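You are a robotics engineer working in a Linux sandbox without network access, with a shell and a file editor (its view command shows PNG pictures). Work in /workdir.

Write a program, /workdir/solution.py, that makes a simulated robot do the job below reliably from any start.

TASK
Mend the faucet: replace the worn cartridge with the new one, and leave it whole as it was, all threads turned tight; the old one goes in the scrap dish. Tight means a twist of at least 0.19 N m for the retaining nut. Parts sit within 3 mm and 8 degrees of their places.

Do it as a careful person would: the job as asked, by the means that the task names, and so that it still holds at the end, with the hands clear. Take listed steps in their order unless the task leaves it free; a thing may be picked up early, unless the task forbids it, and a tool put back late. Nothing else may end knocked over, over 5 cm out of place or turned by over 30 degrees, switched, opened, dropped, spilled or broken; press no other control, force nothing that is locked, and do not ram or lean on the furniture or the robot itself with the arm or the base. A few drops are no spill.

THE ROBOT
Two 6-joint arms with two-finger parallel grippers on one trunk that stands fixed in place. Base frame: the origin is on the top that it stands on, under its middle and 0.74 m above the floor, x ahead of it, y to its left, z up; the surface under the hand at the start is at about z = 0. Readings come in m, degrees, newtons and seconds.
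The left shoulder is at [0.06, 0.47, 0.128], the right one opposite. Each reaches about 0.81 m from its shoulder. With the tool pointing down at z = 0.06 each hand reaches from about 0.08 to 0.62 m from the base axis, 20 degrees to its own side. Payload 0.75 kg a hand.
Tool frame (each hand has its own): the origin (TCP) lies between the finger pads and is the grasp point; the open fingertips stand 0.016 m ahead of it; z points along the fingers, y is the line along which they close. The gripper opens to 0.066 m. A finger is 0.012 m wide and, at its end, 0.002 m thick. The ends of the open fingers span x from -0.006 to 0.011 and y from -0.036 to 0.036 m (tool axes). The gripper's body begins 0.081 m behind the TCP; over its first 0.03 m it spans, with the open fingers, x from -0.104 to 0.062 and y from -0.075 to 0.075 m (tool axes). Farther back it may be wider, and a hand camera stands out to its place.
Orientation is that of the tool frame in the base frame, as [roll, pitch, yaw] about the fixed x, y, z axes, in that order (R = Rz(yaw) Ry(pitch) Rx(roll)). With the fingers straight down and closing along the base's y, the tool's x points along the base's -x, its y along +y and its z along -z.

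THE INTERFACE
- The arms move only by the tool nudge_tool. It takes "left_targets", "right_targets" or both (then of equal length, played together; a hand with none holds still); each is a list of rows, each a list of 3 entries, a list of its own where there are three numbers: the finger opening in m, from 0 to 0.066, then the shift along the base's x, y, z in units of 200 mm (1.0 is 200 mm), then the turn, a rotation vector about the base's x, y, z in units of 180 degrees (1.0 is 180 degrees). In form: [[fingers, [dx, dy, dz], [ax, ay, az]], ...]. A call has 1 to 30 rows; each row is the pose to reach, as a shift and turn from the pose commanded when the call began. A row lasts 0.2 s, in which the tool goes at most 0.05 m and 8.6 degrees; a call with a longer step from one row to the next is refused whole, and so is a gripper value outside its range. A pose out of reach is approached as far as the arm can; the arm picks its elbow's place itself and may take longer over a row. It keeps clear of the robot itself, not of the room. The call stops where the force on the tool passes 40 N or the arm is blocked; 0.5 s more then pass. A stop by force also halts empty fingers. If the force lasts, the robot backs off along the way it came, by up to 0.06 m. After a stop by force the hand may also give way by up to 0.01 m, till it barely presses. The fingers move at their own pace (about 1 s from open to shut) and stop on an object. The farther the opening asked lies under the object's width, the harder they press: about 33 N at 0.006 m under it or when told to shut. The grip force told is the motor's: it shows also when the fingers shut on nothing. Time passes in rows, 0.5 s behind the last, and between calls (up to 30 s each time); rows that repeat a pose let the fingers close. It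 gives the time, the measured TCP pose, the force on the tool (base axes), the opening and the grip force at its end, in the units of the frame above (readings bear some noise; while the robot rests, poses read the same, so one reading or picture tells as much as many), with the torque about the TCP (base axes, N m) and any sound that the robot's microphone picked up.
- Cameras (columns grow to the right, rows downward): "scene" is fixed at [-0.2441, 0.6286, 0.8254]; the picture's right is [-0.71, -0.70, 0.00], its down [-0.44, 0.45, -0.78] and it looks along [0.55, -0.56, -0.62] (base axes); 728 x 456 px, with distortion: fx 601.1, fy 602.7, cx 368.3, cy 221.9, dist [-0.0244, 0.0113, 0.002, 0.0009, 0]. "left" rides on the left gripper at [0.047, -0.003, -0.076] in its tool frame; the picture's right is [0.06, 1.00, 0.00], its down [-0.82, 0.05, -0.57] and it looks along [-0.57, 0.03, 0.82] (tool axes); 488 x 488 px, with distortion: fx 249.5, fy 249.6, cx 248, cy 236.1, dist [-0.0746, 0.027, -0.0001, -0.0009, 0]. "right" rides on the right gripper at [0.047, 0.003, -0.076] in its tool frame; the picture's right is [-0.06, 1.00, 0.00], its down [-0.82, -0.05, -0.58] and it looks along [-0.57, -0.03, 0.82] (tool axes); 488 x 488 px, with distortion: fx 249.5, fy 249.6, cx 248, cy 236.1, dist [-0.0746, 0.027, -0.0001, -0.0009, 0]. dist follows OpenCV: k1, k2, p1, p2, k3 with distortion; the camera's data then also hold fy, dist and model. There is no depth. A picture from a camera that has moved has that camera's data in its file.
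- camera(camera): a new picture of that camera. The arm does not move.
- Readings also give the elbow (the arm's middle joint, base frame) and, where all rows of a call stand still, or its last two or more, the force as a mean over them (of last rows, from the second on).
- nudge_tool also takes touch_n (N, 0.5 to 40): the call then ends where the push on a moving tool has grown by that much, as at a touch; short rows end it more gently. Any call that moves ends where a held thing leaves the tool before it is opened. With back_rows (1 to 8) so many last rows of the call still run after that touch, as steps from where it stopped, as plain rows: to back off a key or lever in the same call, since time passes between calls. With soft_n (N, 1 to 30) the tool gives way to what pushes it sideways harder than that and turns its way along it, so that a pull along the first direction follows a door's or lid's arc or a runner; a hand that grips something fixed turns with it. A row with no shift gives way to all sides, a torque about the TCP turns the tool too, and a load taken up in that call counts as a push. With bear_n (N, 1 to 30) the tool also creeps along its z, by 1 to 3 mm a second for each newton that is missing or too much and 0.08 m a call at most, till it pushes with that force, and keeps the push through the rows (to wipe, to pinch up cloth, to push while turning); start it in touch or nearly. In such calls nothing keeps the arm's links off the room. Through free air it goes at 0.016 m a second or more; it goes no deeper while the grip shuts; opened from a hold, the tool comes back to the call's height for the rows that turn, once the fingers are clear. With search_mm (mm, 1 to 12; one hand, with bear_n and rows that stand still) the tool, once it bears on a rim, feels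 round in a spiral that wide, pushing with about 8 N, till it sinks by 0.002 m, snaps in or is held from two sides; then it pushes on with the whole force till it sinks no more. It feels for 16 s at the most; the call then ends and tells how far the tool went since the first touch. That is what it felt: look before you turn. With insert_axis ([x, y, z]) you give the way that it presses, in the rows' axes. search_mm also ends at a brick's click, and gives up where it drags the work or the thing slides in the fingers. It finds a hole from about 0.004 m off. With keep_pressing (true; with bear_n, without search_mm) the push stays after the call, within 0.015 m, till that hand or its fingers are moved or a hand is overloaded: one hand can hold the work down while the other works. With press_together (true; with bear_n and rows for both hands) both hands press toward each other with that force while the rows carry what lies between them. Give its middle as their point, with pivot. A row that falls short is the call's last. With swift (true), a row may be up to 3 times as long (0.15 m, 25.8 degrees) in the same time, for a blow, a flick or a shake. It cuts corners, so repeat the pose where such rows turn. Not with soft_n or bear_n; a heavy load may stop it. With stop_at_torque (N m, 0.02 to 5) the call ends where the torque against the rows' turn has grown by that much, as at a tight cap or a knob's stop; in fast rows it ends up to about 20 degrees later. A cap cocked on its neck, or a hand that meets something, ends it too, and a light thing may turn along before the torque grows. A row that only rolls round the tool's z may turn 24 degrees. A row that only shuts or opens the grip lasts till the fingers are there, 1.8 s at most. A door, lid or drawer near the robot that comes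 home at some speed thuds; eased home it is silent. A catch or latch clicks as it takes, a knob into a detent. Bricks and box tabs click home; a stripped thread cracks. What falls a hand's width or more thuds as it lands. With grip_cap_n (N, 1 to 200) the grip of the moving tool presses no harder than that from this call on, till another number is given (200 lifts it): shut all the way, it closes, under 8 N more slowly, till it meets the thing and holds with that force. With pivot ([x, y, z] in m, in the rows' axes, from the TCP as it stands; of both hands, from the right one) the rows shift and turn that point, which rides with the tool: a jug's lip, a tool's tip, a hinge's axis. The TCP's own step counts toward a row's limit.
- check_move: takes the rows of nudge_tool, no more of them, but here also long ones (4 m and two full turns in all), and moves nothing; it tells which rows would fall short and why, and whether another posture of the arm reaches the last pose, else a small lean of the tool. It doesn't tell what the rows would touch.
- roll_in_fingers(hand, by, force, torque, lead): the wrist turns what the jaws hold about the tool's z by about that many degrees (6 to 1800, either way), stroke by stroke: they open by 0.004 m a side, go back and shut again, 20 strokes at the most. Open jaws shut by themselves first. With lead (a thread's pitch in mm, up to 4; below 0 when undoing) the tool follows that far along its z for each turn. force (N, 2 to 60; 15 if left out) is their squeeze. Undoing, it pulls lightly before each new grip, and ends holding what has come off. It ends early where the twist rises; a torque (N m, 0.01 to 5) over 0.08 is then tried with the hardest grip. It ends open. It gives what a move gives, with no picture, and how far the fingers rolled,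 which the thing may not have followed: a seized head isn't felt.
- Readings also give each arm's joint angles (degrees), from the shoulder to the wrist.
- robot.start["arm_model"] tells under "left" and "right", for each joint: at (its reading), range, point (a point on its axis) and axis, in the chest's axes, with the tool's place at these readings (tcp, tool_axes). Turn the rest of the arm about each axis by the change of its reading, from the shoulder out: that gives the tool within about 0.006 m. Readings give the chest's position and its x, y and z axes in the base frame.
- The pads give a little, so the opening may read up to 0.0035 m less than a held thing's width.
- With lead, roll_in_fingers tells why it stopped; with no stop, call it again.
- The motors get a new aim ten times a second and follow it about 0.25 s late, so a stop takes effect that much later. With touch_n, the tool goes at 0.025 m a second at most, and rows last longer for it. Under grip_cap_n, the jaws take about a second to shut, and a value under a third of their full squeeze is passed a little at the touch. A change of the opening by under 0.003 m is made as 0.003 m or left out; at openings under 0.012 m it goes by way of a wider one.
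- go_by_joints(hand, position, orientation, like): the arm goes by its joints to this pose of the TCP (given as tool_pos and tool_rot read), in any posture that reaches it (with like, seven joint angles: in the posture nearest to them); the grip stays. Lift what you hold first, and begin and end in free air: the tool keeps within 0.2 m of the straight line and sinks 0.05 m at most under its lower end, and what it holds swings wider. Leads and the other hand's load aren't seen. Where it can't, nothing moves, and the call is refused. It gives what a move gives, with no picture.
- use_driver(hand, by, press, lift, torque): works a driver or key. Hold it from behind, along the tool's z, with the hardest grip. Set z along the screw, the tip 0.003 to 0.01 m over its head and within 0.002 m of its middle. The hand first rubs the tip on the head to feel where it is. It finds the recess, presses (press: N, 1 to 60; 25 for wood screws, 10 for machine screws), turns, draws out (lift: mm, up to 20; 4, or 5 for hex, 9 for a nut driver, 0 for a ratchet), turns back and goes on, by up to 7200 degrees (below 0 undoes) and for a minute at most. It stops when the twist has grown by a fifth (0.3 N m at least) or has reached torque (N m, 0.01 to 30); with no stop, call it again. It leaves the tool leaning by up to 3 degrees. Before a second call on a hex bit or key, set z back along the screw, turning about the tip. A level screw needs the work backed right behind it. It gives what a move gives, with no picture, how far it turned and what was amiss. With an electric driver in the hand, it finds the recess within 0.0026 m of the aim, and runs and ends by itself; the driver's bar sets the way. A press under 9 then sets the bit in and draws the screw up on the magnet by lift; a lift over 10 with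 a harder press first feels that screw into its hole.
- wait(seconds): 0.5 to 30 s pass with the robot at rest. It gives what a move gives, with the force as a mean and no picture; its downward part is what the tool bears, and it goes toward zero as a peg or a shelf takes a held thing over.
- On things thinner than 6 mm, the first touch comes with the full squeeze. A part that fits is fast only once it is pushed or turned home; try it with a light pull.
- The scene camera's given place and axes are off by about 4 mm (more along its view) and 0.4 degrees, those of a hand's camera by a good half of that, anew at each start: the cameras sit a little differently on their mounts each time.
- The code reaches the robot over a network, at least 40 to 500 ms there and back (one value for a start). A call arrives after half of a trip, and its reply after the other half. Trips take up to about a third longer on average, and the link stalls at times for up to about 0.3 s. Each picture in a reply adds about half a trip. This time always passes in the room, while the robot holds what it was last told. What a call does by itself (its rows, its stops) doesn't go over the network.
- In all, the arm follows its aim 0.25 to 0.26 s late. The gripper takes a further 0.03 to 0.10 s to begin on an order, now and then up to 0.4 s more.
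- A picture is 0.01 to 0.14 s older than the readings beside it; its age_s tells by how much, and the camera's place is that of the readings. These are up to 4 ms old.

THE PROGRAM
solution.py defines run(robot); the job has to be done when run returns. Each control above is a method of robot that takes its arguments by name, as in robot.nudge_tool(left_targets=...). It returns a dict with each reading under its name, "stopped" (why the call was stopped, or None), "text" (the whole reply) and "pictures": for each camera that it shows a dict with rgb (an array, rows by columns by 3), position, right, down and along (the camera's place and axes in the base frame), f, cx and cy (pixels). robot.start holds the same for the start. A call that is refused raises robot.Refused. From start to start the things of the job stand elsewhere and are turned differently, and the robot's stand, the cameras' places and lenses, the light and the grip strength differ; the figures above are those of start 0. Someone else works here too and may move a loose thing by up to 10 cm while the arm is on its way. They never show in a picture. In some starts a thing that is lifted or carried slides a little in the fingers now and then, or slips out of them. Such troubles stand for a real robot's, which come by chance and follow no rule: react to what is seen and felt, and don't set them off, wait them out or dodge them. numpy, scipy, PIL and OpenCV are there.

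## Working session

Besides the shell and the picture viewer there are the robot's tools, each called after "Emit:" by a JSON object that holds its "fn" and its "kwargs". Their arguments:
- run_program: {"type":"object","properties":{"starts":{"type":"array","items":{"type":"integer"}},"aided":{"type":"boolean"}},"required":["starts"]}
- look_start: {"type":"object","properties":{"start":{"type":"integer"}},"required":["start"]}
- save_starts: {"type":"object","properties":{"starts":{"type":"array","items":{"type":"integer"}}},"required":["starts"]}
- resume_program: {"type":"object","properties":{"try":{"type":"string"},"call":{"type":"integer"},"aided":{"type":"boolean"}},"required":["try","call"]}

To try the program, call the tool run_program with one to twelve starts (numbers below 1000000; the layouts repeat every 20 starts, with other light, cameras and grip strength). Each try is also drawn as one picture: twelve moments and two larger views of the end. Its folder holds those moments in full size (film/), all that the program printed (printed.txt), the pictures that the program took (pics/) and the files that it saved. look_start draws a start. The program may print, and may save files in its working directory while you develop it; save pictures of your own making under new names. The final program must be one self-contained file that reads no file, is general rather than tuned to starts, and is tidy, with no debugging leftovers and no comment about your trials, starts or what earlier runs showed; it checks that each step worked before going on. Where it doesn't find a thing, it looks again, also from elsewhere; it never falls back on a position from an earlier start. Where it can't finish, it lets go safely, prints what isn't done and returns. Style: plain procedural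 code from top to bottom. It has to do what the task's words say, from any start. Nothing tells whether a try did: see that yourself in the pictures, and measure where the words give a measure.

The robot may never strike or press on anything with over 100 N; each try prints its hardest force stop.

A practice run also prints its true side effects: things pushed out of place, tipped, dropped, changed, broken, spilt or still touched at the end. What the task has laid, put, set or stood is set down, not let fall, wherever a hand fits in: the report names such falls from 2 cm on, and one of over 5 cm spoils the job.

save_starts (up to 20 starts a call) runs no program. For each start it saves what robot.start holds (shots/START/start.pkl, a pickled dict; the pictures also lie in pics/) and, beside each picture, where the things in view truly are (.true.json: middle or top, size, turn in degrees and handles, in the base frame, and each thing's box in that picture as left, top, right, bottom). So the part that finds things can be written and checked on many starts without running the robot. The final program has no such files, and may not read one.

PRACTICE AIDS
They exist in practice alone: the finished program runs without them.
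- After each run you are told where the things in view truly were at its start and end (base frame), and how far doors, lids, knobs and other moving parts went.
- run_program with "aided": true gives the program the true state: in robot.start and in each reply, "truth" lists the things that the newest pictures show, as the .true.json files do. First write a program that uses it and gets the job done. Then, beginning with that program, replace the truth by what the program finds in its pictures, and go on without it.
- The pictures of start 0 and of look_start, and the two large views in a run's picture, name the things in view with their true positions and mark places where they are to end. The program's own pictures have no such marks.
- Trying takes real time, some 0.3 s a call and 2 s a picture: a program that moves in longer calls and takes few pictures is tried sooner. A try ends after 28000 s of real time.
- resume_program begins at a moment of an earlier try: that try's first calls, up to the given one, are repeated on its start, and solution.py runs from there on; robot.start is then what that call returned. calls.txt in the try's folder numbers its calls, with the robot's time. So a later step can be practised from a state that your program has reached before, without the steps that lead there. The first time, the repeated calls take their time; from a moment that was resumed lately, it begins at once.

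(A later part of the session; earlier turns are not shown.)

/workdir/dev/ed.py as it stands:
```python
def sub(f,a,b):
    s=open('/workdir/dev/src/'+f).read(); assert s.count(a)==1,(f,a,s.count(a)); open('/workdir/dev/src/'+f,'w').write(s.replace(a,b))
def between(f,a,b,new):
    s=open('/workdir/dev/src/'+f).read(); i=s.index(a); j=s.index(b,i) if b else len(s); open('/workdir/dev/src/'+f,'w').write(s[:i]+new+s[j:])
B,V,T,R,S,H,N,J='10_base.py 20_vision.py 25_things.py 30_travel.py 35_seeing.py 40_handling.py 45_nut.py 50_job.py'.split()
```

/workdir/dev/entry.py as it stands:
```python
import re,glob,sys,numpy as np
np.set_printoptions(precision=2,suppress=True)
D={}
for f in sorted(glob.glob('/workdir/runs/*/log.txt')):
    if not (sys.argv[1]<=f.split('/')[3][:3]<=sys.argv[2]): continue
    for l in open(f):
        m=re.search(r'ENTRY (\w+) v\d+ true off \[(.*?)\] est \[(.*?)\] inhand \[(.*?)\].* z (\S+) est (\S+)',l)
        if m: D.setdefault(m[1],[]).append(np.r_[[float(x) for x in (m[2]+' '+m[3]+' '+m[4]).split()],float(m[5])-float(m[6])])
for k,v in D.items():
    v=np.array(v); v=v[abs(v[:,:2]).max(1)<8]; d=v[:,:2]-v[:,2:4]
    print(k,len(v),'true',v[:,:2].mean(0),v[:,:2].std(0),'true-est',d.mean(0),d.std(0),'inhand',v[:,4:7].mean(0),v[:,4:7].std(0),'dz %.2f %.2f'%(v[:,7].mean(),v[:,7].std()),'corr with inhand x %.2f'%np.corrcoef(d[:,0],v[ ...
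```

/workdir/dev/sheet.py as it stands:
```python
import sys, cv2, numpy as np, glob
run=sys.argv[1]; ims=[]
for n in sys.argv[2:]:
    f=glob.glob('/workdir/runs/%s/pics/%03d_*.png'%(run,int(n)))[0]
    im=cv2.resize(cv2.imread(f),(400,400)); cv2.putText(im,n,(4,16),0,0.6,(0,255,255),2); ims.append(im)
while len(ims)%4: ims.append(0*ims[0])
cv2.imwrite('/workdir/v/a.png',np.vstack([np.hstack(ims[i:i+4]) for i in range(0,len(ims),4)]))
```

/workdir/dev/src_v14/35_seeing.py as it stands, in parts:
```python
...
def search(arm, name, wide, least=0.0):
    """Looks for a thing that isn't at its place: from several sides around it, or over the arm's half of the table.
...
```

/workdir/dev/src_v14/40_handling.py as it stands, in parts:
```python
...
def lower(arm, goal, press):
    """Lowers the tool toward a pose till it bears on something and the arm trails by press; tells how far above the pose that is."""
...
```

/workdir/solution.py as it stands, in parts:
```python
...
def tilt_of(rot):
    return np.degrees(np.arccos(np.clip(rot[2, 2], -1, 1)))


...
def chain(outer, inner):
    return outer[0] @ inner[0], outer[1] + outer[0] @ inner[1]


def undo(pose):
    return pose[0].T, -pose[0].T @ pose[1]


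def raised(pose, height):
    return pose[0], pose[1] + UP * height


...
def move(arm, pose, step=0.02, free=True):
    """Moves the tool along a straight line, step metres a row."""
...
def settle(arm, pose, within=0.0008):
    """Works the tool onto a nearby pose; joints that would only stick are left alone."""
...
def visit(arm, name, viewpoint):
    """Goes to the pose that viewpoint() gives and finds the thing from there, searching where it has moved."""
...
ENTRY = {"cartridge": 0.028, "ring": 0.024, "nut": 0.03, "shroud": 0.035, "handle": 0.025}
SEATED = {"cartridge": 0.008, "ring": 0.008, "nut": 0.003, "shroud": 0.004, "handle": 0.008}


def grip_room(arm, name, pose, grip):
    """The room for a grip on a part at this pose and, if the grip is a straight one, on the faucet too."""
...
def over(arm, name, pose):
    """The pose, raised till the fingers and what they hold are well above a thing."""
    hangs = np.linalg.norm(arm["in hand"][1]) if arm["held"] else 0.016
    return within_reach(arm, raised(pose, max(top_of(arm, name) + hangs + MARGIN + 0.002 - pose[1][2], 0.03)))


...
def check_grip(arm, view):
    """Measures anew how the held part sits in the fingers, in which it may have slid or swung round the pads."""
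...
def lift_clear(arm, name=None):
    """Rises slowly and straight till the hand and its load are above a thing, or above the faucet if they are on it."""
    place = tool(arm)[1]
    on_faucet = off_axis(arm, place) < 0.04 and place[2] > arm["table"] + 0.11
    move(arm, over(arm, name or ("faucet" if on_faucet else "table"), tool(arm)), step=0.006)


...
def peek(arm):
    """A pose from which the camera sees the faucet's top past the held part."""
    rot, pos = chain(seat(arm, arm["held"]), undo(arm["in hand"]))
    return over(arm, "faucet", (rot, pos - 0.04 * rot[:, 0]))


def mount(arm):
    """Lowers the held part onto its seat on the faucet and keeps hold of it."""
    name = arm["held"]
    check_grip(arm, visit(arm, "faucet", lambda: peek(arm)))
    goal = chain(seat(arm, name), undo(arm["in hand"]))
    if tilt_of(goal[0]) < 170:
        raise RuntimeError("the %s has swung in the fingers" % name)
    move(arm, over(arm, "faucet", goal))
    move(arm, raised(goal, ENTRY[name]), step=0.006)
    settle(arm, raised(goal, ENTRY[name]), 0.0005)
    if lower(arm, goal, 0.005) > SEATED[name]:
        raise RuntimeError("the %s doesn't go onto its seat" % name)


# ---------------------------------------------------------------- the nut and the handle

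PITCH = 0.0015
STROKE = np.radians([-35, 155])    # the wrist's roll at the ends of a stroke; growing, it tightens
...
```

```bash
cd /workdir; python dev/sheet.py 083_start317 276 281 290 302 309 314 326 337 345 350 363 386; cp v/a.png v/b.png; python dev/sheet.py 084_start321 90 96 99 102 108 117 255 263 268 290 293 298; python dev/entry.py 060 082
```

```text
cartridge 38 true [0.08 0.25] [0.73 0.84] true-est [0.22 0.2 ] [0.54 0.68] inhand [-0.3   0.33 81.2 ] [0.96 0.6  1.53] dz 0.94 0.89 corr with inhand x -0.26
ring 35 true [0.26 0.11] [0.87 0.81] true-est [0.33 0.02] [0.67 0.67] inhand [-0.27  0.15 18.18] [1.06 0.5  1.23] dz 0.13 1.58 corr with inhand x -0.09
nut 35 true [0.5  0.13] [0.9  0.75] true-est [0.47 0.13] [0.87 0.66] inhand [-1.06  0.15 22.95] [1.02 0.56 1.76] dz -0.91 1.00 corr with inhand x -0.38
shroud 35 true [ 0.19 -0.01] [0.81 0.81] true-est [ 0.1  -0.07] [0.65 0.75] inhand [-0.42  0.19 22.62] [0.88 0.55 1.16] dz -1.07 0.87 corr with inhand x -0.25
handle 38 true [0.41 0.2 ] [0.62 0.88] true-est [0.35 0.17] [0.55 0.73] inhand [-0.58  0.18 19.89] [0.94 0.54 1.08] dz -1.41 0.98 corr with inhand x 0.09
```

View /workdir/v/b.png

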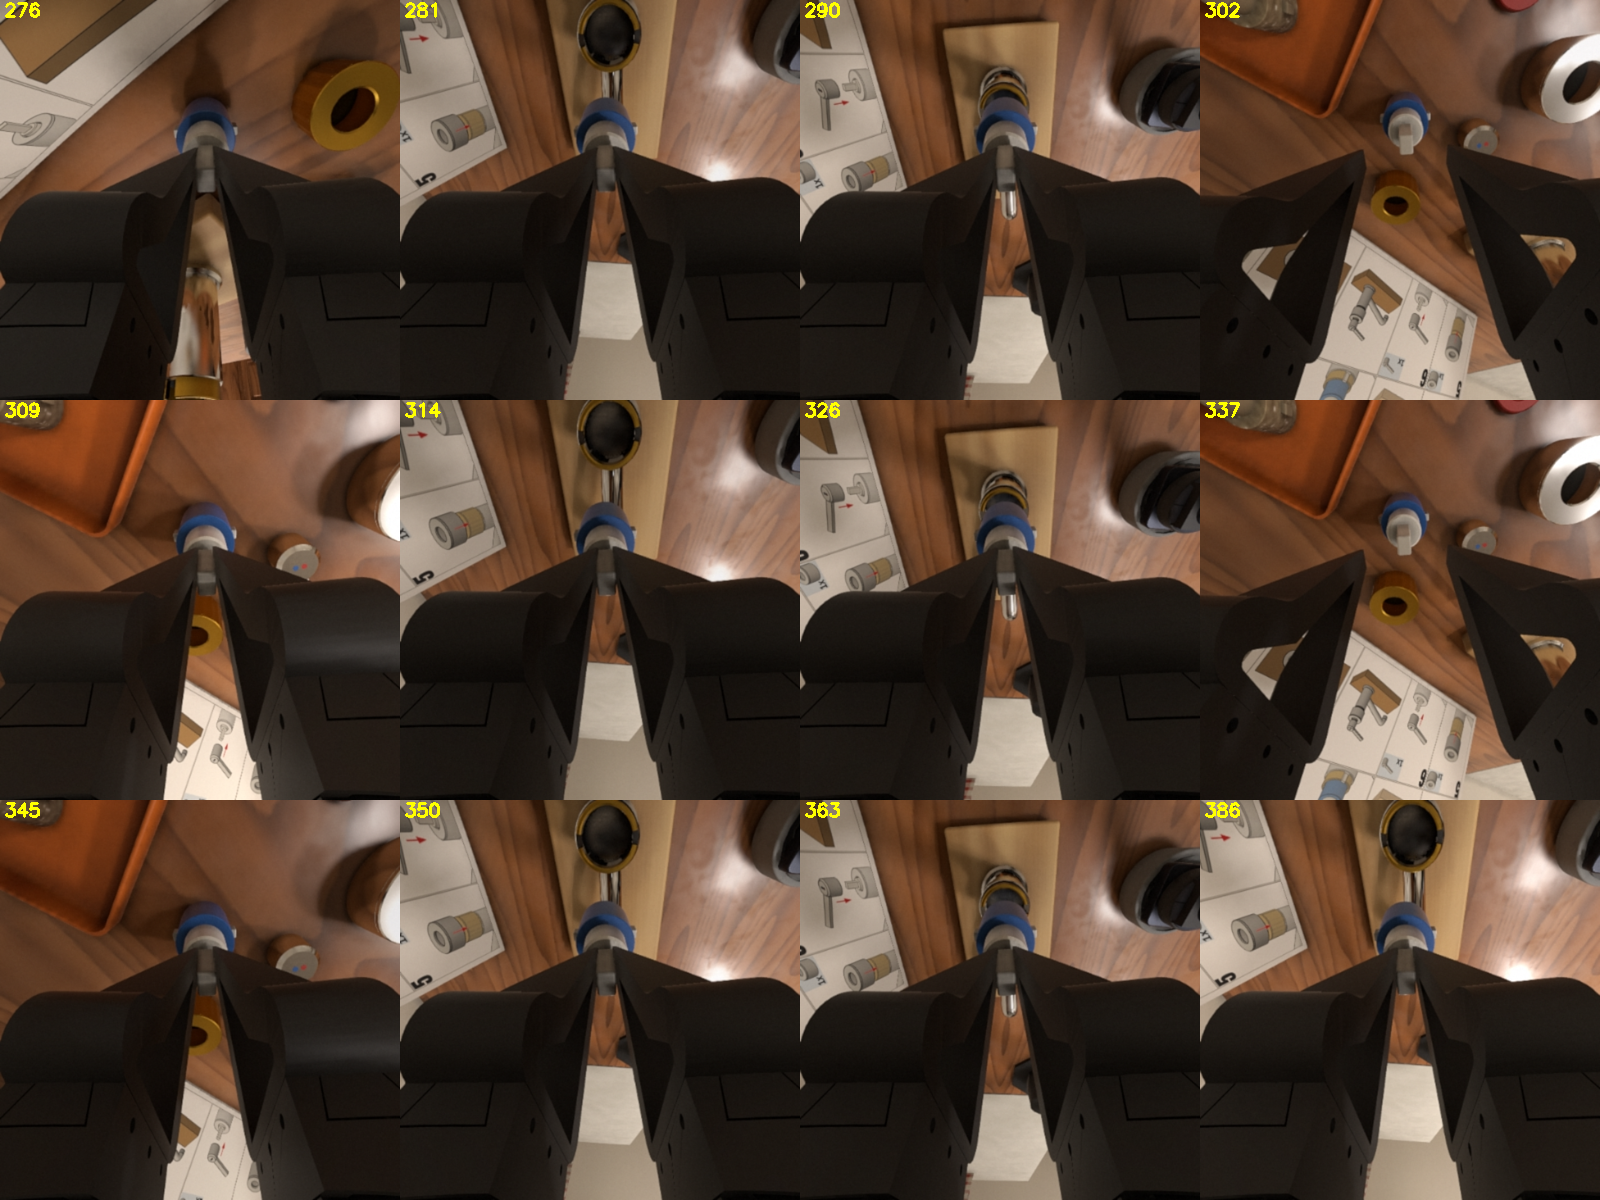

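View /workdir/v/a.png

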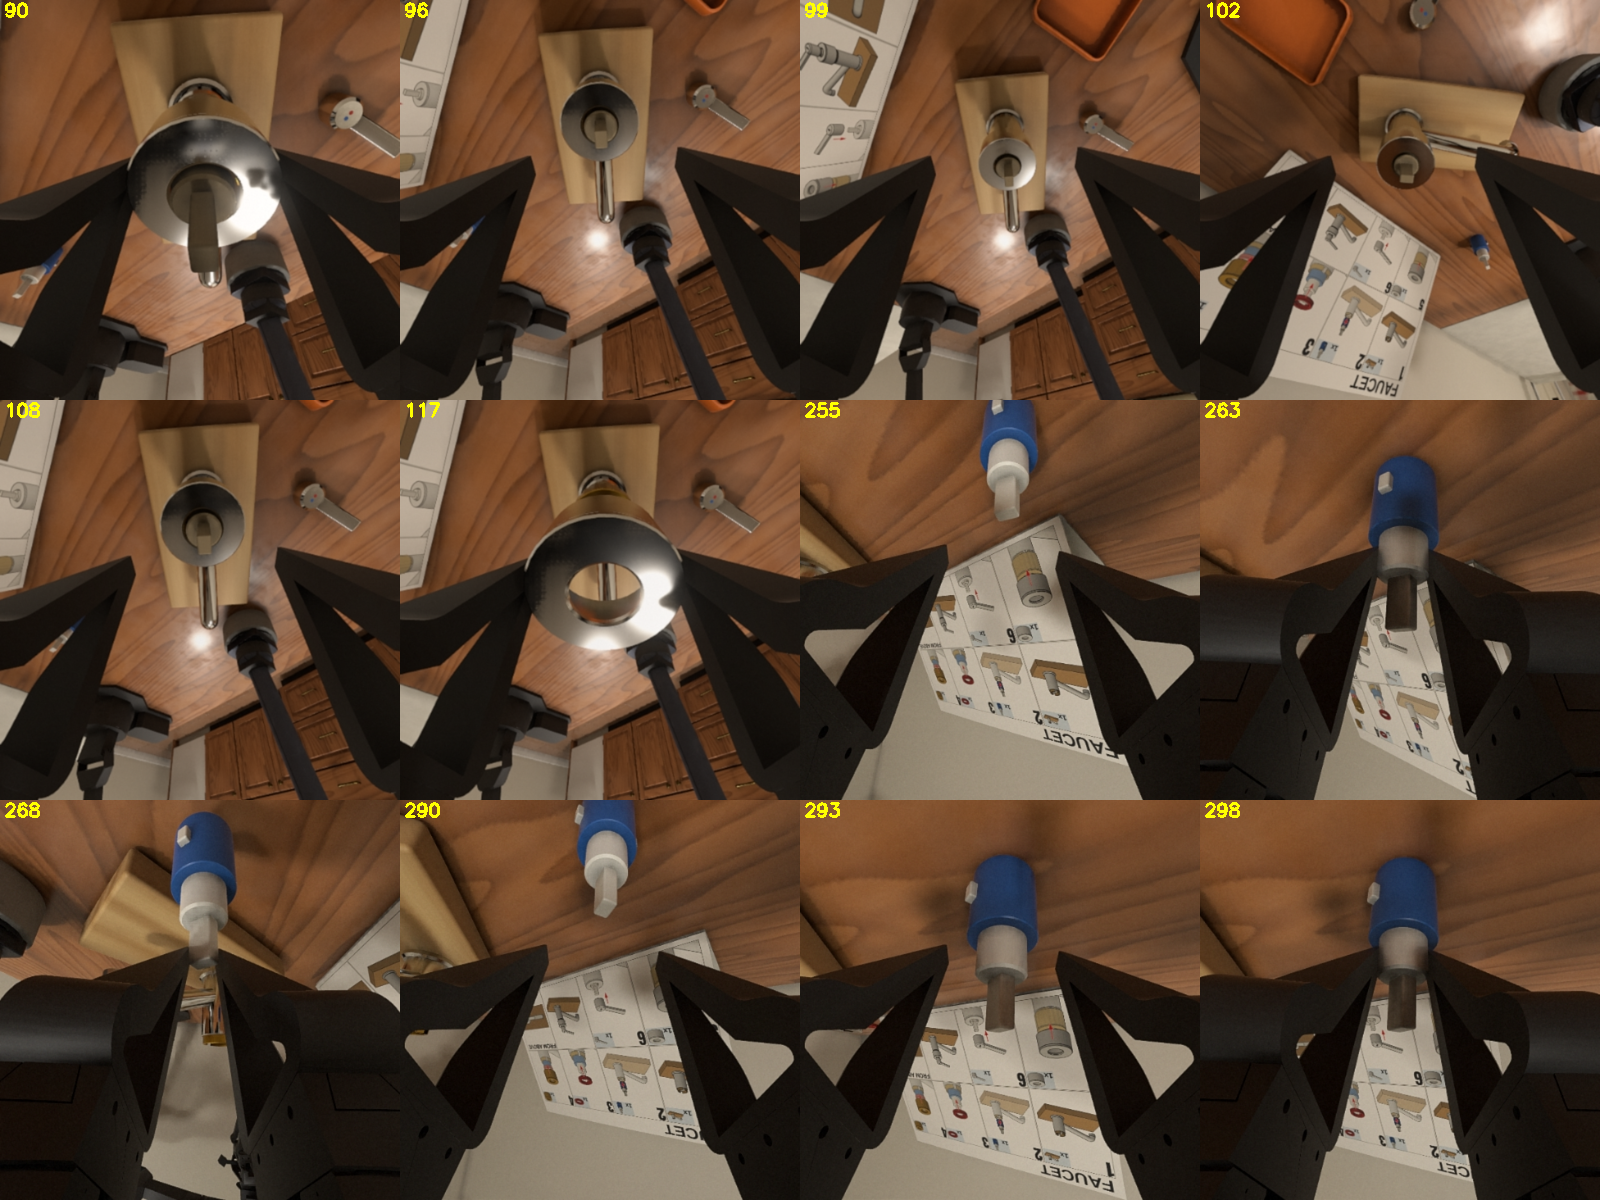

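```bash
cd /workdir; python - <<'E'
import glob,re
for f in sorted(glob.glob('runs/*/log.txt')):
    if f.split('/')[1][:3]<'045': continue
    L=open(f).read().split('\n')
    for i,l in enumerate(L):
        if 'ENTRY cartridge' in l or 'ENTRY' in l and any("onto its seat" in x for x in L[i:i+6]):
            low=next((x for x in L[i:i+6] if 'lower(' in x),'')
            m=re.search(r'-> (\S+)',low); F=re.search(r'F\[.*?\]',low)
            jam=any("onto its seat" in x for x in L[i:i+6])
            e=re.search(r'ENTRY (\w+) v\d+ true off (\[.*?\]) est (\[.*?\]) inhand (\[.*?\]) (.*)',l)
            print(f.split('/')[1].replace('_start','_'),'JAM' if jam else '   ',e[1][:4],e[2],e[3],e[5][:21],m and m[1],F and F[0] if jam else '')
E
```

```text
048_147     cart [1.2 0.9] [0.5 0. ] dyaw 0.0 tilt 0 z 131 0.0003648 
048_149     cart [ 0.3 -0.6] [ 0.1 -0.2] dyaw -1.0 tilt 0 z 13 -0.0004296 
048_150     cart [ 0.8 -0.1] [-0.2  0.1] dyaw 0.0 tilt 0 z 136 -0.002761 
048_151     cart [ 1.  -0.7] [ 0.4 -0.2] dyaw 0.0 tilt 1 z 132 0.0002509 
048_152 JAM cart [0.2 0.4] [0.3 0.9] dyaw 1.0 tilt 0 z 131 0.0218 F[-0.2 -0.5  6.6]
048_152     cart [-0.4  1.1] [-0.3  0.6] dyaw 0.0 tilt 0 z 131 0.0003823 
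048_153     cart [ 0.9 -0.4] [-0.4  0.3] dyaw 0.0 tilt 1 z 133 -0.0001108 
049_154     cart [1.6 1.3] [1.5 1.4] dyaw 0.0 tilt 0 z 134 0.0003148 
049_154 JAM hand [5.2 0.1] [1.  0.4] dyaw -1.0 tilt 174 z  0.0143 F[ 0.9 10.1  8.9]
049_154 JAM hand [5.8 1.3] [0.7 1.3] dyaw 163.0 tilt 173 z 0.01827 F[ 1.5  3.8 14.8]
049_156     cart [0.3 0.9] [-0.2 -0.4] dyaw -1.0 tilt 1 z 13 -0.0003381 
049_156 JAM hand [3.9 2.7] [-0.6  0.5] dyaw -1.0 tilt 32 z 1 0.02932 F[ 0.4  3.6 22.3]
049_157     cart [1.4 0.3] [1.1 0.7] dyaw -180.0 tilt 1 z  -0.0002888 
049_159     cart [ 1.  -0.3] [ 0.6 -0.1] dyaw -179.0 tilt 0 z  -0.0003381 
056_168     cart [1.  0.5] [ 0.4 -0.3] dyaw 0.0 tilt 1 z 131 8.293e-05 
056_168 JAM nut [ 2.5 -0.3] [-0.3  0.2] dyaw 29.0 tilt 0 z 15 0.00631 F[1.7 3.5 7.4]
056_169     cart [-0.4  0.7] [-0.5  0.6] dyaw 0.0 tilt 0 z 133 -0.00013 
059_170     cart [ 0.6 -0.2] [-1.2 -0.6] dyaw -180.0 tilt 1 z  -0.001807 
063_172     cart [0.3 1.8] [0.1 0.7] dyaw 0.0 tilt 0 z 133 -0.0002024 
063_173     cart [0.6 0.5] [-0.2  0.2] dyaw -180.0 tilt 1 z  -0.003335 
063_174     cart [-0.  -0.2] [0.4 0.2] dyaw 0.0 tilt 0 z 134 -0.001562 
063_175     cart [-0.7 -0.2] [ 0.2 -0.3] dyaw 1.0 tilt 1 z 133 -0.0009852 
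063_177     cart [0.4 0.1] [0.2 0.4] dyaw 0.0 tilt 0 z 134 -0.000177 
069_179     cart [0.8 0.7] [0.5 0.1] dyaw 1.0 tilt 0 z 133 -0.0008377 
069_180     cart [1.  0.8] [1.1 1. ] dyaw 0.0 tilt 0 z 133 None 
069_180     cart [-1.2  0.7] [-1.4 -0.3] dyaw 0.0 tilt 1 z 133 -0.0005569 
069_181     cart [-0.5  0. ] [-0.5  0.1] dyaw 0.0 tilt 0 z 133 -6.138e-05 
069_182     cart [-0.7  1. ] [-0.2  0.6] dyaw -1.0 tilt 0 z 13 -0.0007347 
069_183     cart [-1.   0.6] [-0.3 -0.8] dyaw 0.0 tilt 0 z 133 -0.0006153 
069_183 JAM hand [ 0.5 -0.3] [0.2 0. ] dyaw 0.0 tilt 1 z 192 0.01787 F[2.4 7.  1.5]
071_184     cart [ 0.6 -0.4] [ 0.2 -0.4] dyaw -1.0 tilt 0 z 13 -0.000189 
071_185     cart [ 0.7 -0.9] [0.2 0.2] dyaw 0.0 tilt 1 z 135 -0.002414 
071_187     cart [0.3 0.6] [-0.2 -0.1] dyaw 0.0 tilt 0 z 133 -0.0009037 
071_188     cart [0.1 0.9] [-0.3 -0.6] dyaw -1.0 tilt 0 z 13 -0.0006985 
071_189     cart [ 0.3 -0.6] [0.2 0. ] dyaw 0.0 tilt 0 z 131 -0.0003124 
073_190     cart [0.2 0.7] [-0.   0.1] dyaw 0.0 tilt 0 z 135 -0.001897 
073_192     cart [ 1.2 -0.4] [ 0.8 -0. ] dyaw -180.0 tilt 1 z  -0.0005422 
073_193     cart [ 1.2 -0. ] [0.3 0.2] dyaw 1.0 tilt 0 z 134 -0.001628 
073_195     cart [-0.7 -0.2] [-1.3 -0.1] dyaw 0.0 tilt 1 z 133 -0.00103 
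077_196     cart [1.1 1.6] [0.1 0.7] dyaw -1.0 tilt 0 z 13 -0.0009402 
077_198     cart [ 0.2 -1.5] [ 0.2 -0.3] dyaw -180.0 tilt 1 z  -0.001737 
077_199     cart [ 1.  -0.3] [-0.  -0.7] dyaw 0.0 tilt 0 z 136 -0.002002 
077_200     cart [0.1 0.3] [0.2 0.2] dyaw 1.0 tilt 0 z 133 0.001251 
077_201     cart [0.2 0.7] [0.2 0.6] dyaw 1.0 tilt 0 z 134 -0.0007879 
081_203     cart [0.5 2.3] [-0.1  0.7] dyaw 0.0 tilt 1 z 134 -0.001104 
081_204     cart [-1.   1.2] [-0.   1.7] dyaw 0.0 tilt 0 z 134 0.0003089 
081_205     cart [-0.2 -1.3] [-0.5 -0.1] dyaw 1.0 tilt 1 z 133 -0.0008081 
081_214 JAM cart [ 1.2 -0.5] [-0.1 -0.3] dyaw -180.0 tilt 1 z  0.01919 F[ 3.4  1.9 11.1]
081_214     cart [ 0.3 -0.7] [-0.5 -0.6] dyaw -180.0 tilt 0 z  -0.001328 
081_215     cart [0.4 0.7] [0.2 0.1] dyaw 0.0 tilt 0 z 134 -0.001673 
082_206     cart [-1.2  0.4] [-0.6  0.2] dyaw 1.0 tilt 1 z 134 -0.001369 
082_207 JAM cart [-1.  -1.1] [-0.4 -1.3] dyaw 0.0 tilt 1 z 135 0.02005 F[ 4.  12.8  7.8]
082_207     cart [-0.7  1.1] [-0.9  0.1] dyaw 0.0 tilt 0 z 135 -0.001824 
082_208     cart [0.1 0.9] [-0.2 -0.1] dyaw -1.0 tilt 0 z 13 -0.0004973 
082_209     cart [0.6 0.4] [-0.3  0. ] dyaw -180.0 tilt 0 z  -0.001976 
082_210     cart [-0.1 -0.6] [-0.6 -0.6] dyaw 0.0 tilt 0 z 134 -0.002424 
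082_212     cart [-1.2  0.4] [-1.7  0.5] dyaw 0.0 tilt 1 z 133 0.0004047 
082_212 JAM hand [1.  1.4] [0.5 0.7] dyaw 0.0 tilt 2 z 193 0.01925 F[4.2 8.7 8.2]
```

```bash
cd /workdir; ls runs/083_start316/pics | grep png | tr '\n' ' ' | cut -d' ' -f60-; awk '{printf "%s:%s%s ", $1,$2,($4=="camera"?"C":"")}' runs/083_start316/calls.txt | tr ' ' '\n' | sed -n 325,402p | tr '\n' ' '; cat dev/src/30_travel.py; cat dev/ed.py
```

```text
320_right.png 336_right.png 339_right.png 342_right.png 345_right.png 350_right.png 362_right.png 365_right.png 369_right.png 376_right.png 379_right.png 381_right.png 383_right.png 390_right.png 393_right.png 396_right.png 412_right.png 415_right.png 418_right.png 422_right.png 496_right.png 499_right.png 502_right.png 506_right.png 510_right.png 525_right.png 528_right.png 531_right.png 536_right.png 540_right.png 556_right.png 
325:501.9C 326:502.8 327:504.7 328:504.8C 329:505.9 330:507.8 331:508.6 332:510.5 333:516.5 334:517.5 335:517.5C 336:518.6 337:520.8 338:520.8C 339:523.9 340:523.9C 341:527.4 342:527.5C 343:537.3 344:539.3 345:540.1 346:543.2 347:545.0 348:545.1C 349:545.9 350:547.9 351:547.9C 352:549.0 353:550.4 354:550.4C 355:552.3 356:559.5 357:565.5 358:567.2 359:568.4 360:569.4 361:570.3 362:571.5 363:572.2 364:573.6 365:575.8 366:576.6 367:579.4 368:580.2 369:580.2C 370:581.2 371:583.0 372:583.0C 373:584.1 374:585.5 375:585.5C 376:587.4 377:590.0 378:593.0 379:593.0C 380:594.3 381:596.7 382:597.6 383:598.6 384:599.6 385:600.5 386:601.5 387:602.6 388:603.8 389:605.0 390:606.1 391:607.3 392:608.1 393:609.4 394:612.8 395:613.8 396:614.7 397:615.7 398:616.6 399:617.6 400:619.2 401:625.1 402:625.9 

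# ---------------------------------------------------------------- keeping clear

MARGIN = 0.02        # the gap that is kept where there is room for it
TIGHT = -0.005       # the least gap there may be; the balls are by that much bigger than the hand


def distance(arm, points, names, floor=-1.0, discs=0.0):
    """How far points, or level discs around them, are from the named things, as far as these are taller than floor."""
    least = np.ones(points.shape[:-1])
    for name in names:
        rot, pos = pose_of(arm, name)
        local = (points - pos) @ rot
        for x, y, length, width, rounding, top in BOXES[name]:
            if top > floor:
                aside = np.linalg.norm(np.maximum(abs(local[..., :2] - [x, y]) - [length, width], 0), axis=-1) - rounding - discs
                beyond = np.maximum(local[..., 2] - top, -local[..., 2] * (name in SEATS))
                least = np.minimum(least, np.hypot(np.maximum(aside, 0), np.maximum(beyond, 0)))
    return least


def clearance(arm, poses, skip=(), floor=-1.0, opening=None):
    """For each tool pose, the least gap from the forearm, the hand and its load to what is taller than floor and isn't in skip."""
    half = BALLS[:, :3] + np.outer(BALLS[:, 4], [0, max(arm["opening"] if opening is None else opening, reading(arm, "width")), 0])
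    points, balls, discs = np.vstack([half, half * [1, -1, 1]]), np.tile(BALLS[:, 3], (len(poses), 2)), np.zeros(2 * len(half))
    rots, places = map(np.array, zip(*poses))
    if arm["held"]:
        rot, pos = arm["in hand"]
        rims = np.array([[x, y, z, radius] for x, y, _, _, radius, top in BOXES[arm["held"]] for z in (0, top)])
        dips = np.outer(np.linalg.norm((rots @ rot)[:, :2, 2], axis=1), rims[:, 3])
        points, balls, discs = np.vstack([points, rims[:, :3] @ rot.T + pos]), np.c_[balls, dips], np.r_[discs, rims[:, 3]]
    wrists, half_way = places - WRIST * rots[..., 2], np.minimum(stretch(arm, rots, places) / 2, 0.3)
    elbows = (wrists + arm["points"][1]) / 2 + np.outer(np.sqrt(0.303 ** 2 - half_way ** 2), UP)
    points = np.hstack([points @ np.swapaxes(rots, 1, 2) + places[:, None], np.linspace(wrists, elbows, 7, axis=1)[:, 1:5]])
    gaps = distance(arm, points, {*arm["things"], *arm["stack"]} - set(skip), floor, np.pad(discs, (0, 4)))
    return (gaps - np.pad(balls, [(0, 0), (0, 4)], constant_values=0.028)).min(1)


def room(arm, pose, skip=(), floor=-1.0, opening=None):
    """The least gap at a tool pose; -1 where the arm can't take the pose or can't come down to it."""
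    gap = min(clearance(arm, [pose], skip, floor, opening)[0], 2 * (ELBOW - elbow_out(posture(arm, *pose))))
    q = solve(arm, pose) if gap > TIGHT and stretch(arm, *pose) < REACH else None
    if q is None or solve(arm, within_reach(arm, raised(pose, max(0.16 - pose[1][2], 0)))) is None:
        return -1.0
    return min(gap, 0.05 * (np.pi - abs(q[5])))


def route(arm, pose):
    """The lowest safe way across to over a pose, as the tool pose to rise to and joint angles, or None."""
    here, plans = tool(arm), []
    for height in max(here[1][2], pose[1][2]) + np.arange(0, 0.3, 0.015):
        over_here, over_there = [within_reach(arm, (rot, np.r_[pos[:2], height])) for rot, pos in (here, pose)]
        start, end = inverse(arm, over_here, joints(arm)), solve(arm, over_there)
        if height > 0.36 or start is None or end is None:
            break
        for corner in ((start + end) / 2, np.r_[start[:5], end[5]], np.r_[end[:5], start[5]]):
            path = sweep(arm, start, corner) + sweep(arm, corner, end)
            gap = clearance(arm, [forward(arm, q)[:2] for q in [start] + path]).min()
            plans.append((min(gap, 3 * (ELBOW + 0.009 - max(map(elbow_out, path))), MARGIN), -len(plans), over_here, path))
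        if max(plans)[0] == MARGIN:
            break
    if plans and max(plans)[0] > min(0.003, clearance(arm, [here], floor=0.5)[0] - 0.003):
        return max(plans)[2:]


def travel(arm, pose):
    """Takes the tool to a pose: straight up, across, and straight down; by way of an open place if there is no direct way."""
    stops = (own_side(arm, 0.3, y, z, 30, 0) for z in (0.16, 0.22, 0.28) for y in (-0.25, -0.4))
    detours = ([stop] for stop in stops if room(arm, stop) > MARGIN and route(arm, stop)
               and route(dict(arm, q=solve(arm, stop) - arm["offset"]), pose))
    for goal in ([] if route(arm, pose) else next(detours, [])) + [pose]:
        over_here, path = route(arm, goal) or (None, None)
        if not path:
            raise RuntimeError("the %s hand finds no free way" % arm["hand"])
        if over_here[1][2] > tool(arm)[1][2] + 0.004:
            move(arm, over_here)
        play(arm, path)
        if over_here[1][2] > goal[1][2] + 0.004:
            move(arm, goal)


def roomiest(options, gap, enough, what):
    """The first option whose gap is enough, or else the one with the widest gap."""
    best, widest = None, TIGHT
    for option in options:
        width = gap(option)
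        if width > widest:
            best, widest = option, width
        if width >= enough:
            break
    if best is None:
        raise RuntimeError("there is no room " + what)
    return best


def bearing(arm, pos):
    """The direction from the shoulder to a place."""
    return np.degrees(np.arctan2(*(pos - arm["points"][0])[1::-1]))


def own_side(arm, x, y, z, yaw, lean):
    """A pose given for the right hand, mirrored if it is the left one's."""
    side = -np.sign(arm["points"][0][1])
    return down(side * yaw, lean), np.array([x, side * y, z])
def sub(f,a,b):
    s=open('/workdir/dev/src/'+f).read(); assert s.count(a)==1,(f,a,s.count(a)); open('/workdir/dev/src/'+f,'w').write(s.replace(a,b))
def between(f,a,b,new):
    s=open('/workdir/dev/src/'+f).read(); i=s.index(a); j=s.index(b,i) if b else len(s); open('/workdir/dev/src/'+f,'w').write(s[:i]+new+s[j:])
B,V,T,R,S,H,N,J='10_base.py 20_vision.py 25_things.py 30_travel.py 35_seeing.py 40_handling.py 45_nut.py 50_job.py'.split()
```

```bash
cd /workdir; python dev/sheet.py 083_start316 362 365 369 376 379 381 383 390 393 396 412 415
```

```text
(no output)
```

View /workdir/v/a.png

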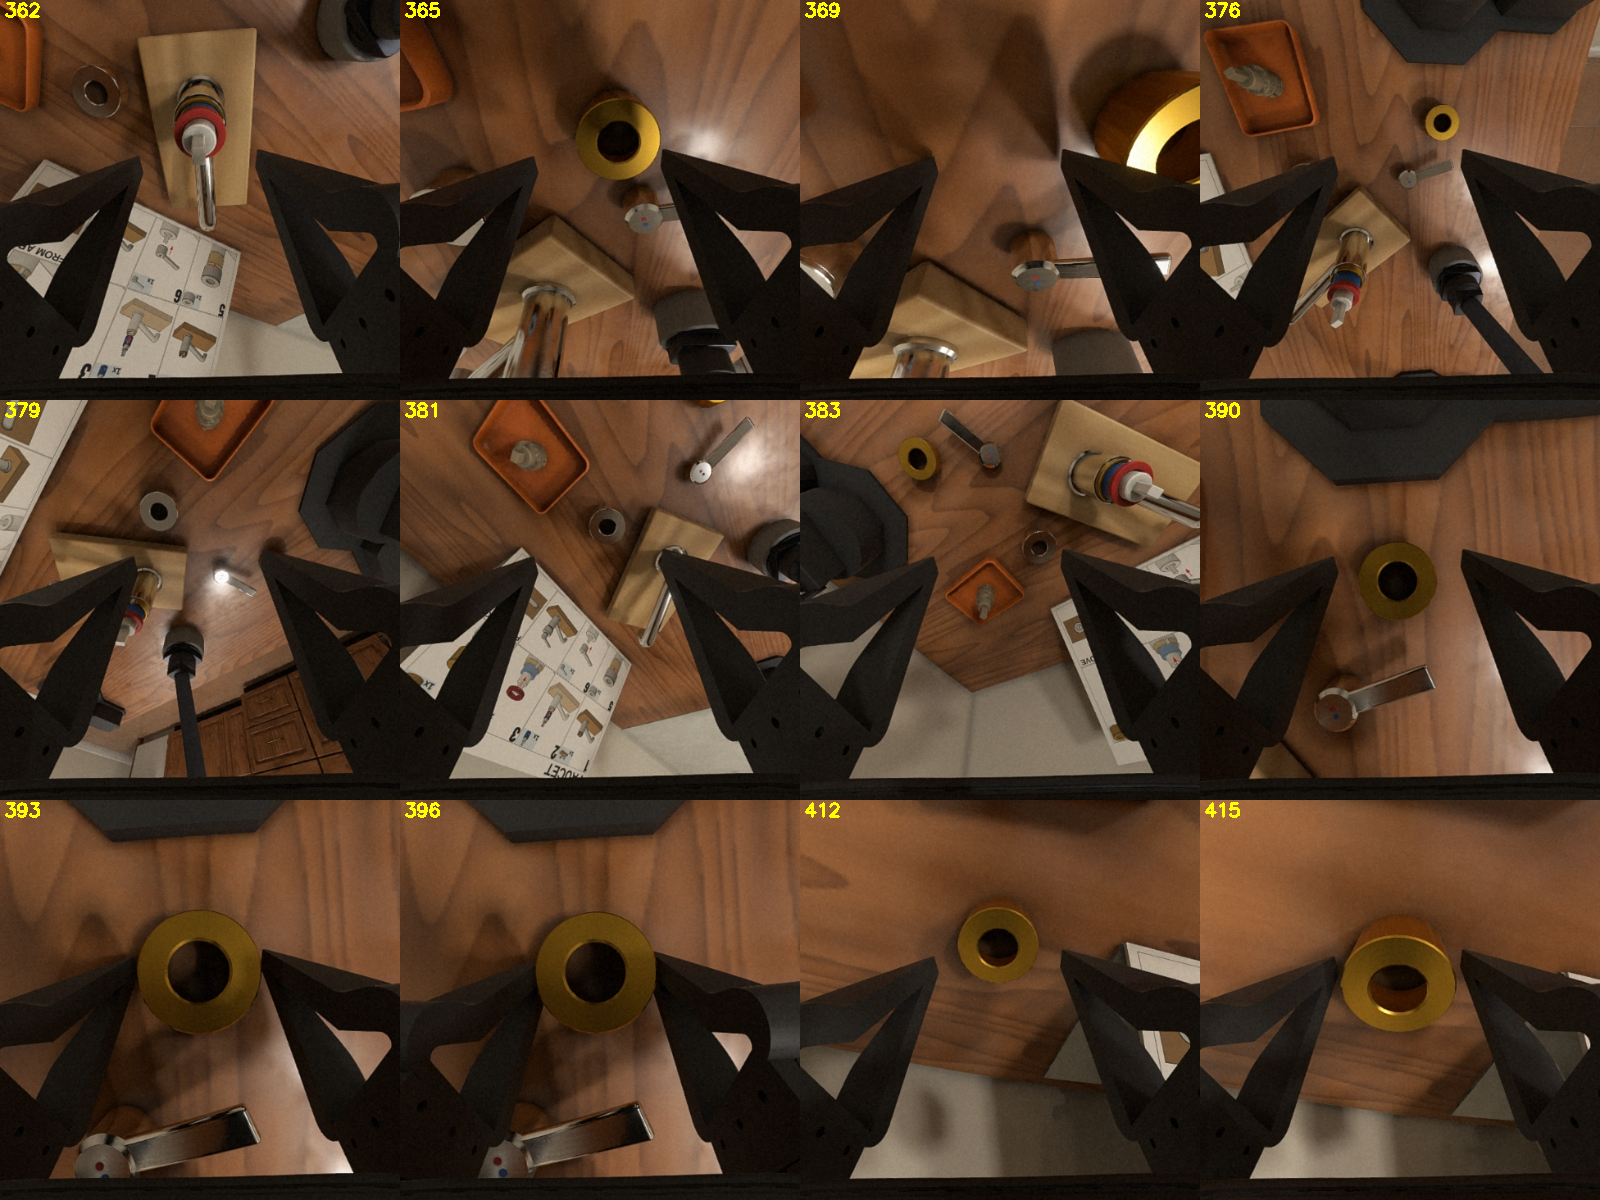

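```bash
cd /workdir/dev; cat > e81.py <<'E'
from ed import *
sub(H,'''SEATED = {"cartridge": 0.008, "ring": 0.008, "nut": 0.003, "shroud": 0.004, "handle": 0.008}
''','''SEATED = {"cartridge": 0.008, "ring": 0.008, "nut": 0.003, "shroud": 0.004, "handle": 0.008}
# Where a part that catches on an edge is aimed, one after the other, in the tool's axes.
ASIDE = 0.0012 * np.array([[0, 0, 0], [-1, 0, 0], [0, -1, 0], [1, 0, 0], [0, 1, 0]])
''')
between(H,'def mount(arm):',None,'''def mount(arm):
    """Lowers the held part onto its seat on the faucet and keeps hold of it; where it catches, lifts it and aims anew."""
    name = arm["held"]
    for aside in ASIDE:
        check_grip(arm, visit(arm, "faucet", lambda: peek(arm)))
        goal = chain(seat(arm, name), chain(undo(arm["in hand"]), (np.eye(3), aside)))
        if tilt_of(goal[0]) < 170:
            raise RuntimeError("the %s has swung in the fingers" % name)
        move(arm, over(arm, "faucet", goal))
        move(arm, raised(goal, ENTRY[name]), step=0.006)
        settle(arm, raised(goal, ENTRY[name]), 0.0005)
        if lower(arm, goal, 0.005) <= SEATED[name]:
            return
        print("The %s catches on the way to its seat." % name)
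        lift_clear(arm)
    raise RuntimeError("the %s doesn't go onto its seat" % name)
''')
E
PYTHONPATH=. python e81.py; cat > stub_bias.py <<'E'
import sys; sys.path.insert(0,'/workdir/dev')
import numpy as np, harness as H
G=H.G
def run(robot):
    rng=np.random.default_rng(int(abs(robot.start['right_tool_pos'][0])*1e5))
    a=rng.uniform(0,6.28); bias=0.0018*np.array([np.cos(a),np.sin(a),0]); H.say('BIAS',1000*bias)
    seat=G['seat']
    def biased(arm,name):
        r,p=seat(arm,name)
        return (r,p+bias) if 'mount' in H.S['phase'] and name==arm['held'] else (r,p)
    G['seat']=biased
    H.run(robot)
E
cd ..; diff -r dev/src dev/src_v14; cp dev/stub_bias.py solution.py
```

```text
diff -r dev/src/40_handling.py dev/src_v14/40_handling.py
8,9d7
< # Where a part that catches on an edge is aimed, one after the other, in the tool's axes.
< ASIDE = 0.0012 * np.array([[0, 0, 0], [-1, 0, 0], [0, -1, 0], [1, 0, 0], [0, 1, 0]])
214c212
<     """Lowers the held part onto its seat on the faucet and keeps hold of it; where it catches, lifts it and aims anew."""
---
>     """Lowers the held part onto its seat on the faucet and keeps hold of it."""
216,228c214,222
<     for aside in ASIDE:
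<         check_grip(arm, visit(arm, "faucet", lambda: peek(arm)))
<         goal = chain(seat(arm, name), chain(undo(arm["in hand"]), (np.eye(3), aside)))
<         if tilt_of(goal[0]) < 170:
<             raise RuntimeError("the %s has swung in the fingers" % name)
<         move(arm, over(arm, "faucet", goal))
<         move(arm, raised(goal, ENTRY[name]), step=0.006)
<         settle(arm, raised(goal, ENTRY[name]), 0.0005)
<         if lower(arm, goal, 0.005) <= SEATED[name]:
<             return
<         print("The %s catches on the way to its seat." % name)
<         lift_clear(arm)
<     raise RuntimeError("the %s doesn't go onto its seat" % name)
---
>     check_grip(arm, visit(arm, "faucet", lambda: peek(arm)))
>     goal = chain(seat(arm, name), undo(arm["in hand"]))
>     if tilt_of(goal[0]) < 170:
>         raise RuntimeError("the %s has swung in the fingers" % name)
>     move(arm, over(arm, "faucet", goal))
>     move(arm, raised(goal, ENTRY[name]), step=0.006)
>     settle(arm, raised(goal, ENTRY[name]), 0.0005)
>     if lower(arm, goal, 0.005) > SEATED[name]:
>         raise RuntimeError("the %s doesn't go onto its seat" % name)
```

Emit:
{"fn": "run_program", "kwargs": {"starts": [216,217,218,219,220,221], "aided": true}}

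```text
start 216: the program ran to its end; ended at 809 s after 482 calls; force stops 0; side effects: none; picture: runs/085_start216/film.png
truly, at the start (base frame, m): faucet body middle [0.225, -0.054, 0.065], turned -138.0 degrees; new cartridge middle [0.273, 0.232, 0.042], turned -84.0 degrees; chrome shroud middle [0.187, -0.088, 0.143], turned -138.0 degrees; faucet handle middle [0.209, -0.069, 0.189], turned -138.0 degrees; worn cartridge middle [0.187, -0.088, 0.147], turned -138.0 degrees; scrap dish top [0.298, -0.336, 0.004], turned -80.0 degrees; scrap dish middle [0.298, -0.336, 0.014], turned -80.0 degrees
truly, at the end (base frame, m): faucet body middle [0.225, -0.054, 0.065], turned -138.0 degrees; new cartridge middle [0.188, -0.087, 0.147], turned -138.0 degrees; chrome shroud middle [0.188, -0.087, 0.143], turned -140.0 degrees; faucet handle middle [0.209, -0.069, 0.189], turned -138.0 degrees; worn cartridge middle [0.298, -0.338, 0.046], turned -151.0 degrees; scrap dish top [0.298, -0.336, 0.004], turned -80.0 degrees; scrap dish middle [0.298, -0.336, 0.014], turned -80.0 degrees
Mishap: the handle has swung in the fingers.
The faucet is mended.
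calls 482 real 674 s

start 217: the program ran to its end; ended at 1059 s after 692 calls; force stops 0; side effects: none; picture: runs/085_start217/film.png
truly, at the start (base frame, m): faucet body middle [0.21, 0.063, 0.065], turned -83.0 degrees; new cartridge middle [0.236, 0.241, 0.042], turned -111.0 degrees; chrome shroud middle [0.216, 0.013, 0.143], turned -83.0 degrees; retaining nut middle [0.216, 0.013, 0.14], turned -83.0 degrees; faucet handle middle [0.213, 0.042, 0.189], turned -83.0 degrees; worn cartridge middle [0.216, 0.013, 0.147], turned -83.0 degrees; scrap dish top [0.269, -0.34, 0.004], turned -71.0 degrees; faucet leaflet middle [0.487, -0.018, 0.133], turned -88.0 degrees; scrap dish middle [0.269, -0.34, 0.014], turned -71.0 degrees
truly, at the end (base frame, m): faucet body middle [0.21, 0.063, 0.065], turned -83.0 degrees; new cartridge middle [0.216, 0.013, 0.147], turned -84.0 degrees; chrome shroud middle [0.216, 0.013, 0.143], turned -84.0 degrees; retaining nut middle [0.216, 0.013, 0.14], turned -34.0 degrees; faucet handle middle [0.213, 0.042, 0.189], turned -84.0 degrees; worn cartridge middle [0.272, -0.34, 0.046], turned -148.0 degrees; scrap dish top [0.27, -0.34, 0.004], turned -71.0 degrees; scrap dish middle [0.27, -0.34, 0.014], turned -71.0 degrees
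The cartridge catches on the way to its seat.
The cartridge catches on the way to its seat.
The cartridge catches on the way to its seat.
The cartridge catches on the way to its seat.
The cartridge catches on the way to its seat.
Mishap: the cartridge doesn't go onto its seat.
The cartridge catches on the way to its seat.
The cartridge catches on the way to its seat.
The cartridge catches on the way to its seat.
The cartridge catches on the way to its seat.
The cartridge catches on the way to its seat.
Mishap: the cartridge doesn't go onto its seat.
The nut catches on the way to its seat.
The nut catches on the way to its seat.
The nut catches on the way to its seat.
The handle catches on the way to its seat.
The handle catches on the way to its seat.
The faucet is mended.
calls 692 real 921 s

start 218: the program ran to its end; ended at 829 s after 478 calls; force stops 0; side effects: none; picture: runs/085_start218/film.png
truly, at the start (base frame, m): faucet body middle [0.148, -0.045, 0.065], turned -86.0 degrees; new cartridge middle [0.222, 0.175, 0.042], turned -91.0 degrees; chrome shroud middle [0.152, -0.095, 0.143], turned -86.0 degrees; faucet handle middle [0.15, -0.066, 0.189], turned -86.0 degrees; worn cartridge middle [0.152, -0.095, 0.147], turned -86.0 degrees; scrap dish top [0.224, -0.36, 0.004], turned -90.0 degrees; scrap dish middle [0.224, -0.36, 0.014], turned -90.0 degrees
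truly, at the end (base frame, m): faucet body middle [0.148, -0.046, 0.065], turned -86.0 degrees; new cartridge middle [0.152, -0.096, 0.147], turned -86.0 degrees; chrome shroud middle [0.153, -0.096, 0.143], turned -86.0 degrees; retaining nut middle [0.152, -0.095, 0.14], turned -31.0 degrees; faucet handle middle [0.15, -0.067, 0.189], turned -86.0 degrees; worn cartridge middle [0.228, -0.361, 0.046], turned -147.0 degrees; scrap dish top [0.224, -0.36, 0.004], turned -90.0 degrees; scrap dish middle [0.224, -0.36, 0.014], turned -90.0 degrees; faucet leaflet middle [0.448, -0.064, 0.133], turned -90.0 degrees
The shroud catches on the way to its seat.
The shroud catches on the way to its seat.
Mishap: the shroud has swung in the fingers.
The faucet is mended.
calls 478 real 676 s

start 219: the program ran to its end; ended at 717 s after 430 calls; force stops 0; side effects: none; picture: runs/085_start219/film.png
truly, at the start (base frame, m): faucet body middle [0.253, -0.096, 0.065], turned -79.0 degrees; new cartridge middle [0.236, 0.227, 0.042], turned -114.0 degrees; chrome shroud middle [0.263, -0.145, 0.143], turned -79.0 degrees; faucet handle middle [0.257, -0.117, 0.189], turned -79.0 degrees; worn cartridge middle [0.263, -0.145, 0.147], turned -79.0 degrees; scrap dish top [0.297, -0.342, 0.004], turned -88.0 degrees; scrap dish middle [0.297, -0.342, 0.014], turned -88.0 degrees
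truly, at the end (base frame, m): faucet body middle [0.252, -0.096, 0.065], turned -78.0 degrees; new cartridge middle [0.262, -0.145, 0.147], turned -79.0 degrees; chrome shroud middle [0.262, -0.145, 0.143], turned -81.0 degrees; retaining nut middle [0.262, -0.145, 0.14], turned -26.0 degrees; faucet handle middle [0.257, -0.117, 0.189], turned -79.0 degrees; worn cartridge middle [0.299, -0.344, 0.046], turned -151.0 degrees; scrap dish top [0.298, -0.342, 0.004], turned -88.0 degrees; scrap dish middle [0.298, -0.342, 0.014], turned -88.0 degrees
The faucet is mended.
calls 430 real 589 s

start 220: the program ran to its end; ended at 791 s after 497 calls; force stops 0; side effects: none; picture: runs/085_start220/film.png
truly, at the start (base frame, m): faucet body middle [0.183, -0.034, 0.065], turned -61.0 degrees; new cartridge middle [0.241, 0.24, 0.042], turned -70.0 degrees; chrome shroud middle [0.207, -0.078, 0.143], turned -61.0 degrees; faucet handle middle [0.193, -0.053, 0.189], turned -61.0 degrees; worn cartridge middle [0.207, -0.078, 0.147], turned -61.0 degrees; scrap dish top [0.297, -0.31, 0.004], turned -110.0 degrees; scrap dish middle [0.297, -0.31, 0.014], turned -110.0 degrees
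truly, at the end (base frame, m): faucet body middle [0.183, -0.034, 0.065], turned -61.0 degrees; new cartridge middle [0.207, -0.077, 0.147], turned -60.0 degrees; chrome shroud middle [0.207, -0.077, 0.143], turned -60.0 degrees; retaining nut middle [0.207, -0.078, 0.14], turned -3.0 degrees; faucet handle middle [0.193, -0.052, 0.189], turned -61.0 degrees; worn cartridge middle [0.297, -0.313, 0.046], turned -147.0 degrees; scrap dish top [0.297, -0.31, 0.004], turned -110.0 degrees; scrap dish middle [0.297, -0.31, 0.014], turned -110.0 degrees
The ring catches on the way to its seat.
The nut catches on the way to its seat.
The shroud catches on the way to its seat.
The handle catches on the way to its seat.
The handle catches on the way to its seat.
The handle catches on the way to its seat.
The faucet is mended.
calls 497 real 671 s

start 221: the program ran to its end; ended at 827 s after 419 calls; force stops 0; side effects: none; picture: runs/085_start221/film.png
truly, at the start (base frame, m): faucet body middle [0.2, -0.093, 0.065], turned -45.0 degrees; new cartridge middle [0.275, 0.202, 0.042], turned -104.0 degrees; chrome shroud middle [0.236, -0.128, 0.143], turned -45.0 degrees; faucet handle middle [0.215, -0.108, 0.189], turned -45.0 degrees; worn cartridge middle [0.236, -0.128, 0.147], turned -45.0 degrees; scrap dish top [0.262, -0.327, 0.004], turned -77.0 degrees; scrap dish middle [0.262, -0.327, 0.014], turned -77.0 degrees
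truly, at the end (base frame, m): faucet body middle [0.2, -0.093, 0.065], turned -45.0 degrees; new cartridge middle [0.235, -0.128, 0.147], turned -45.0 degrees; chrome shroud middle [0.235, -0.128, 0.143], turned -44.0 degrees; retaining nut middle [0.236, -0.128, 0.14], turned -40.0 degrees; faucet handle middle [0.215, -0.108, 0.189], turned -44.0 degrees; worn cartridge middle [0.263, -0.329, 0.046], turned -143.0 degrees; scrap dish top [0.263, -0.327, 0.004], turned -77.0 degrees; scrap dish middle [0.263, -0.327, 0.014], turned -77.0 degrees
The faucet is mended.
calls 419 real 610 s
```

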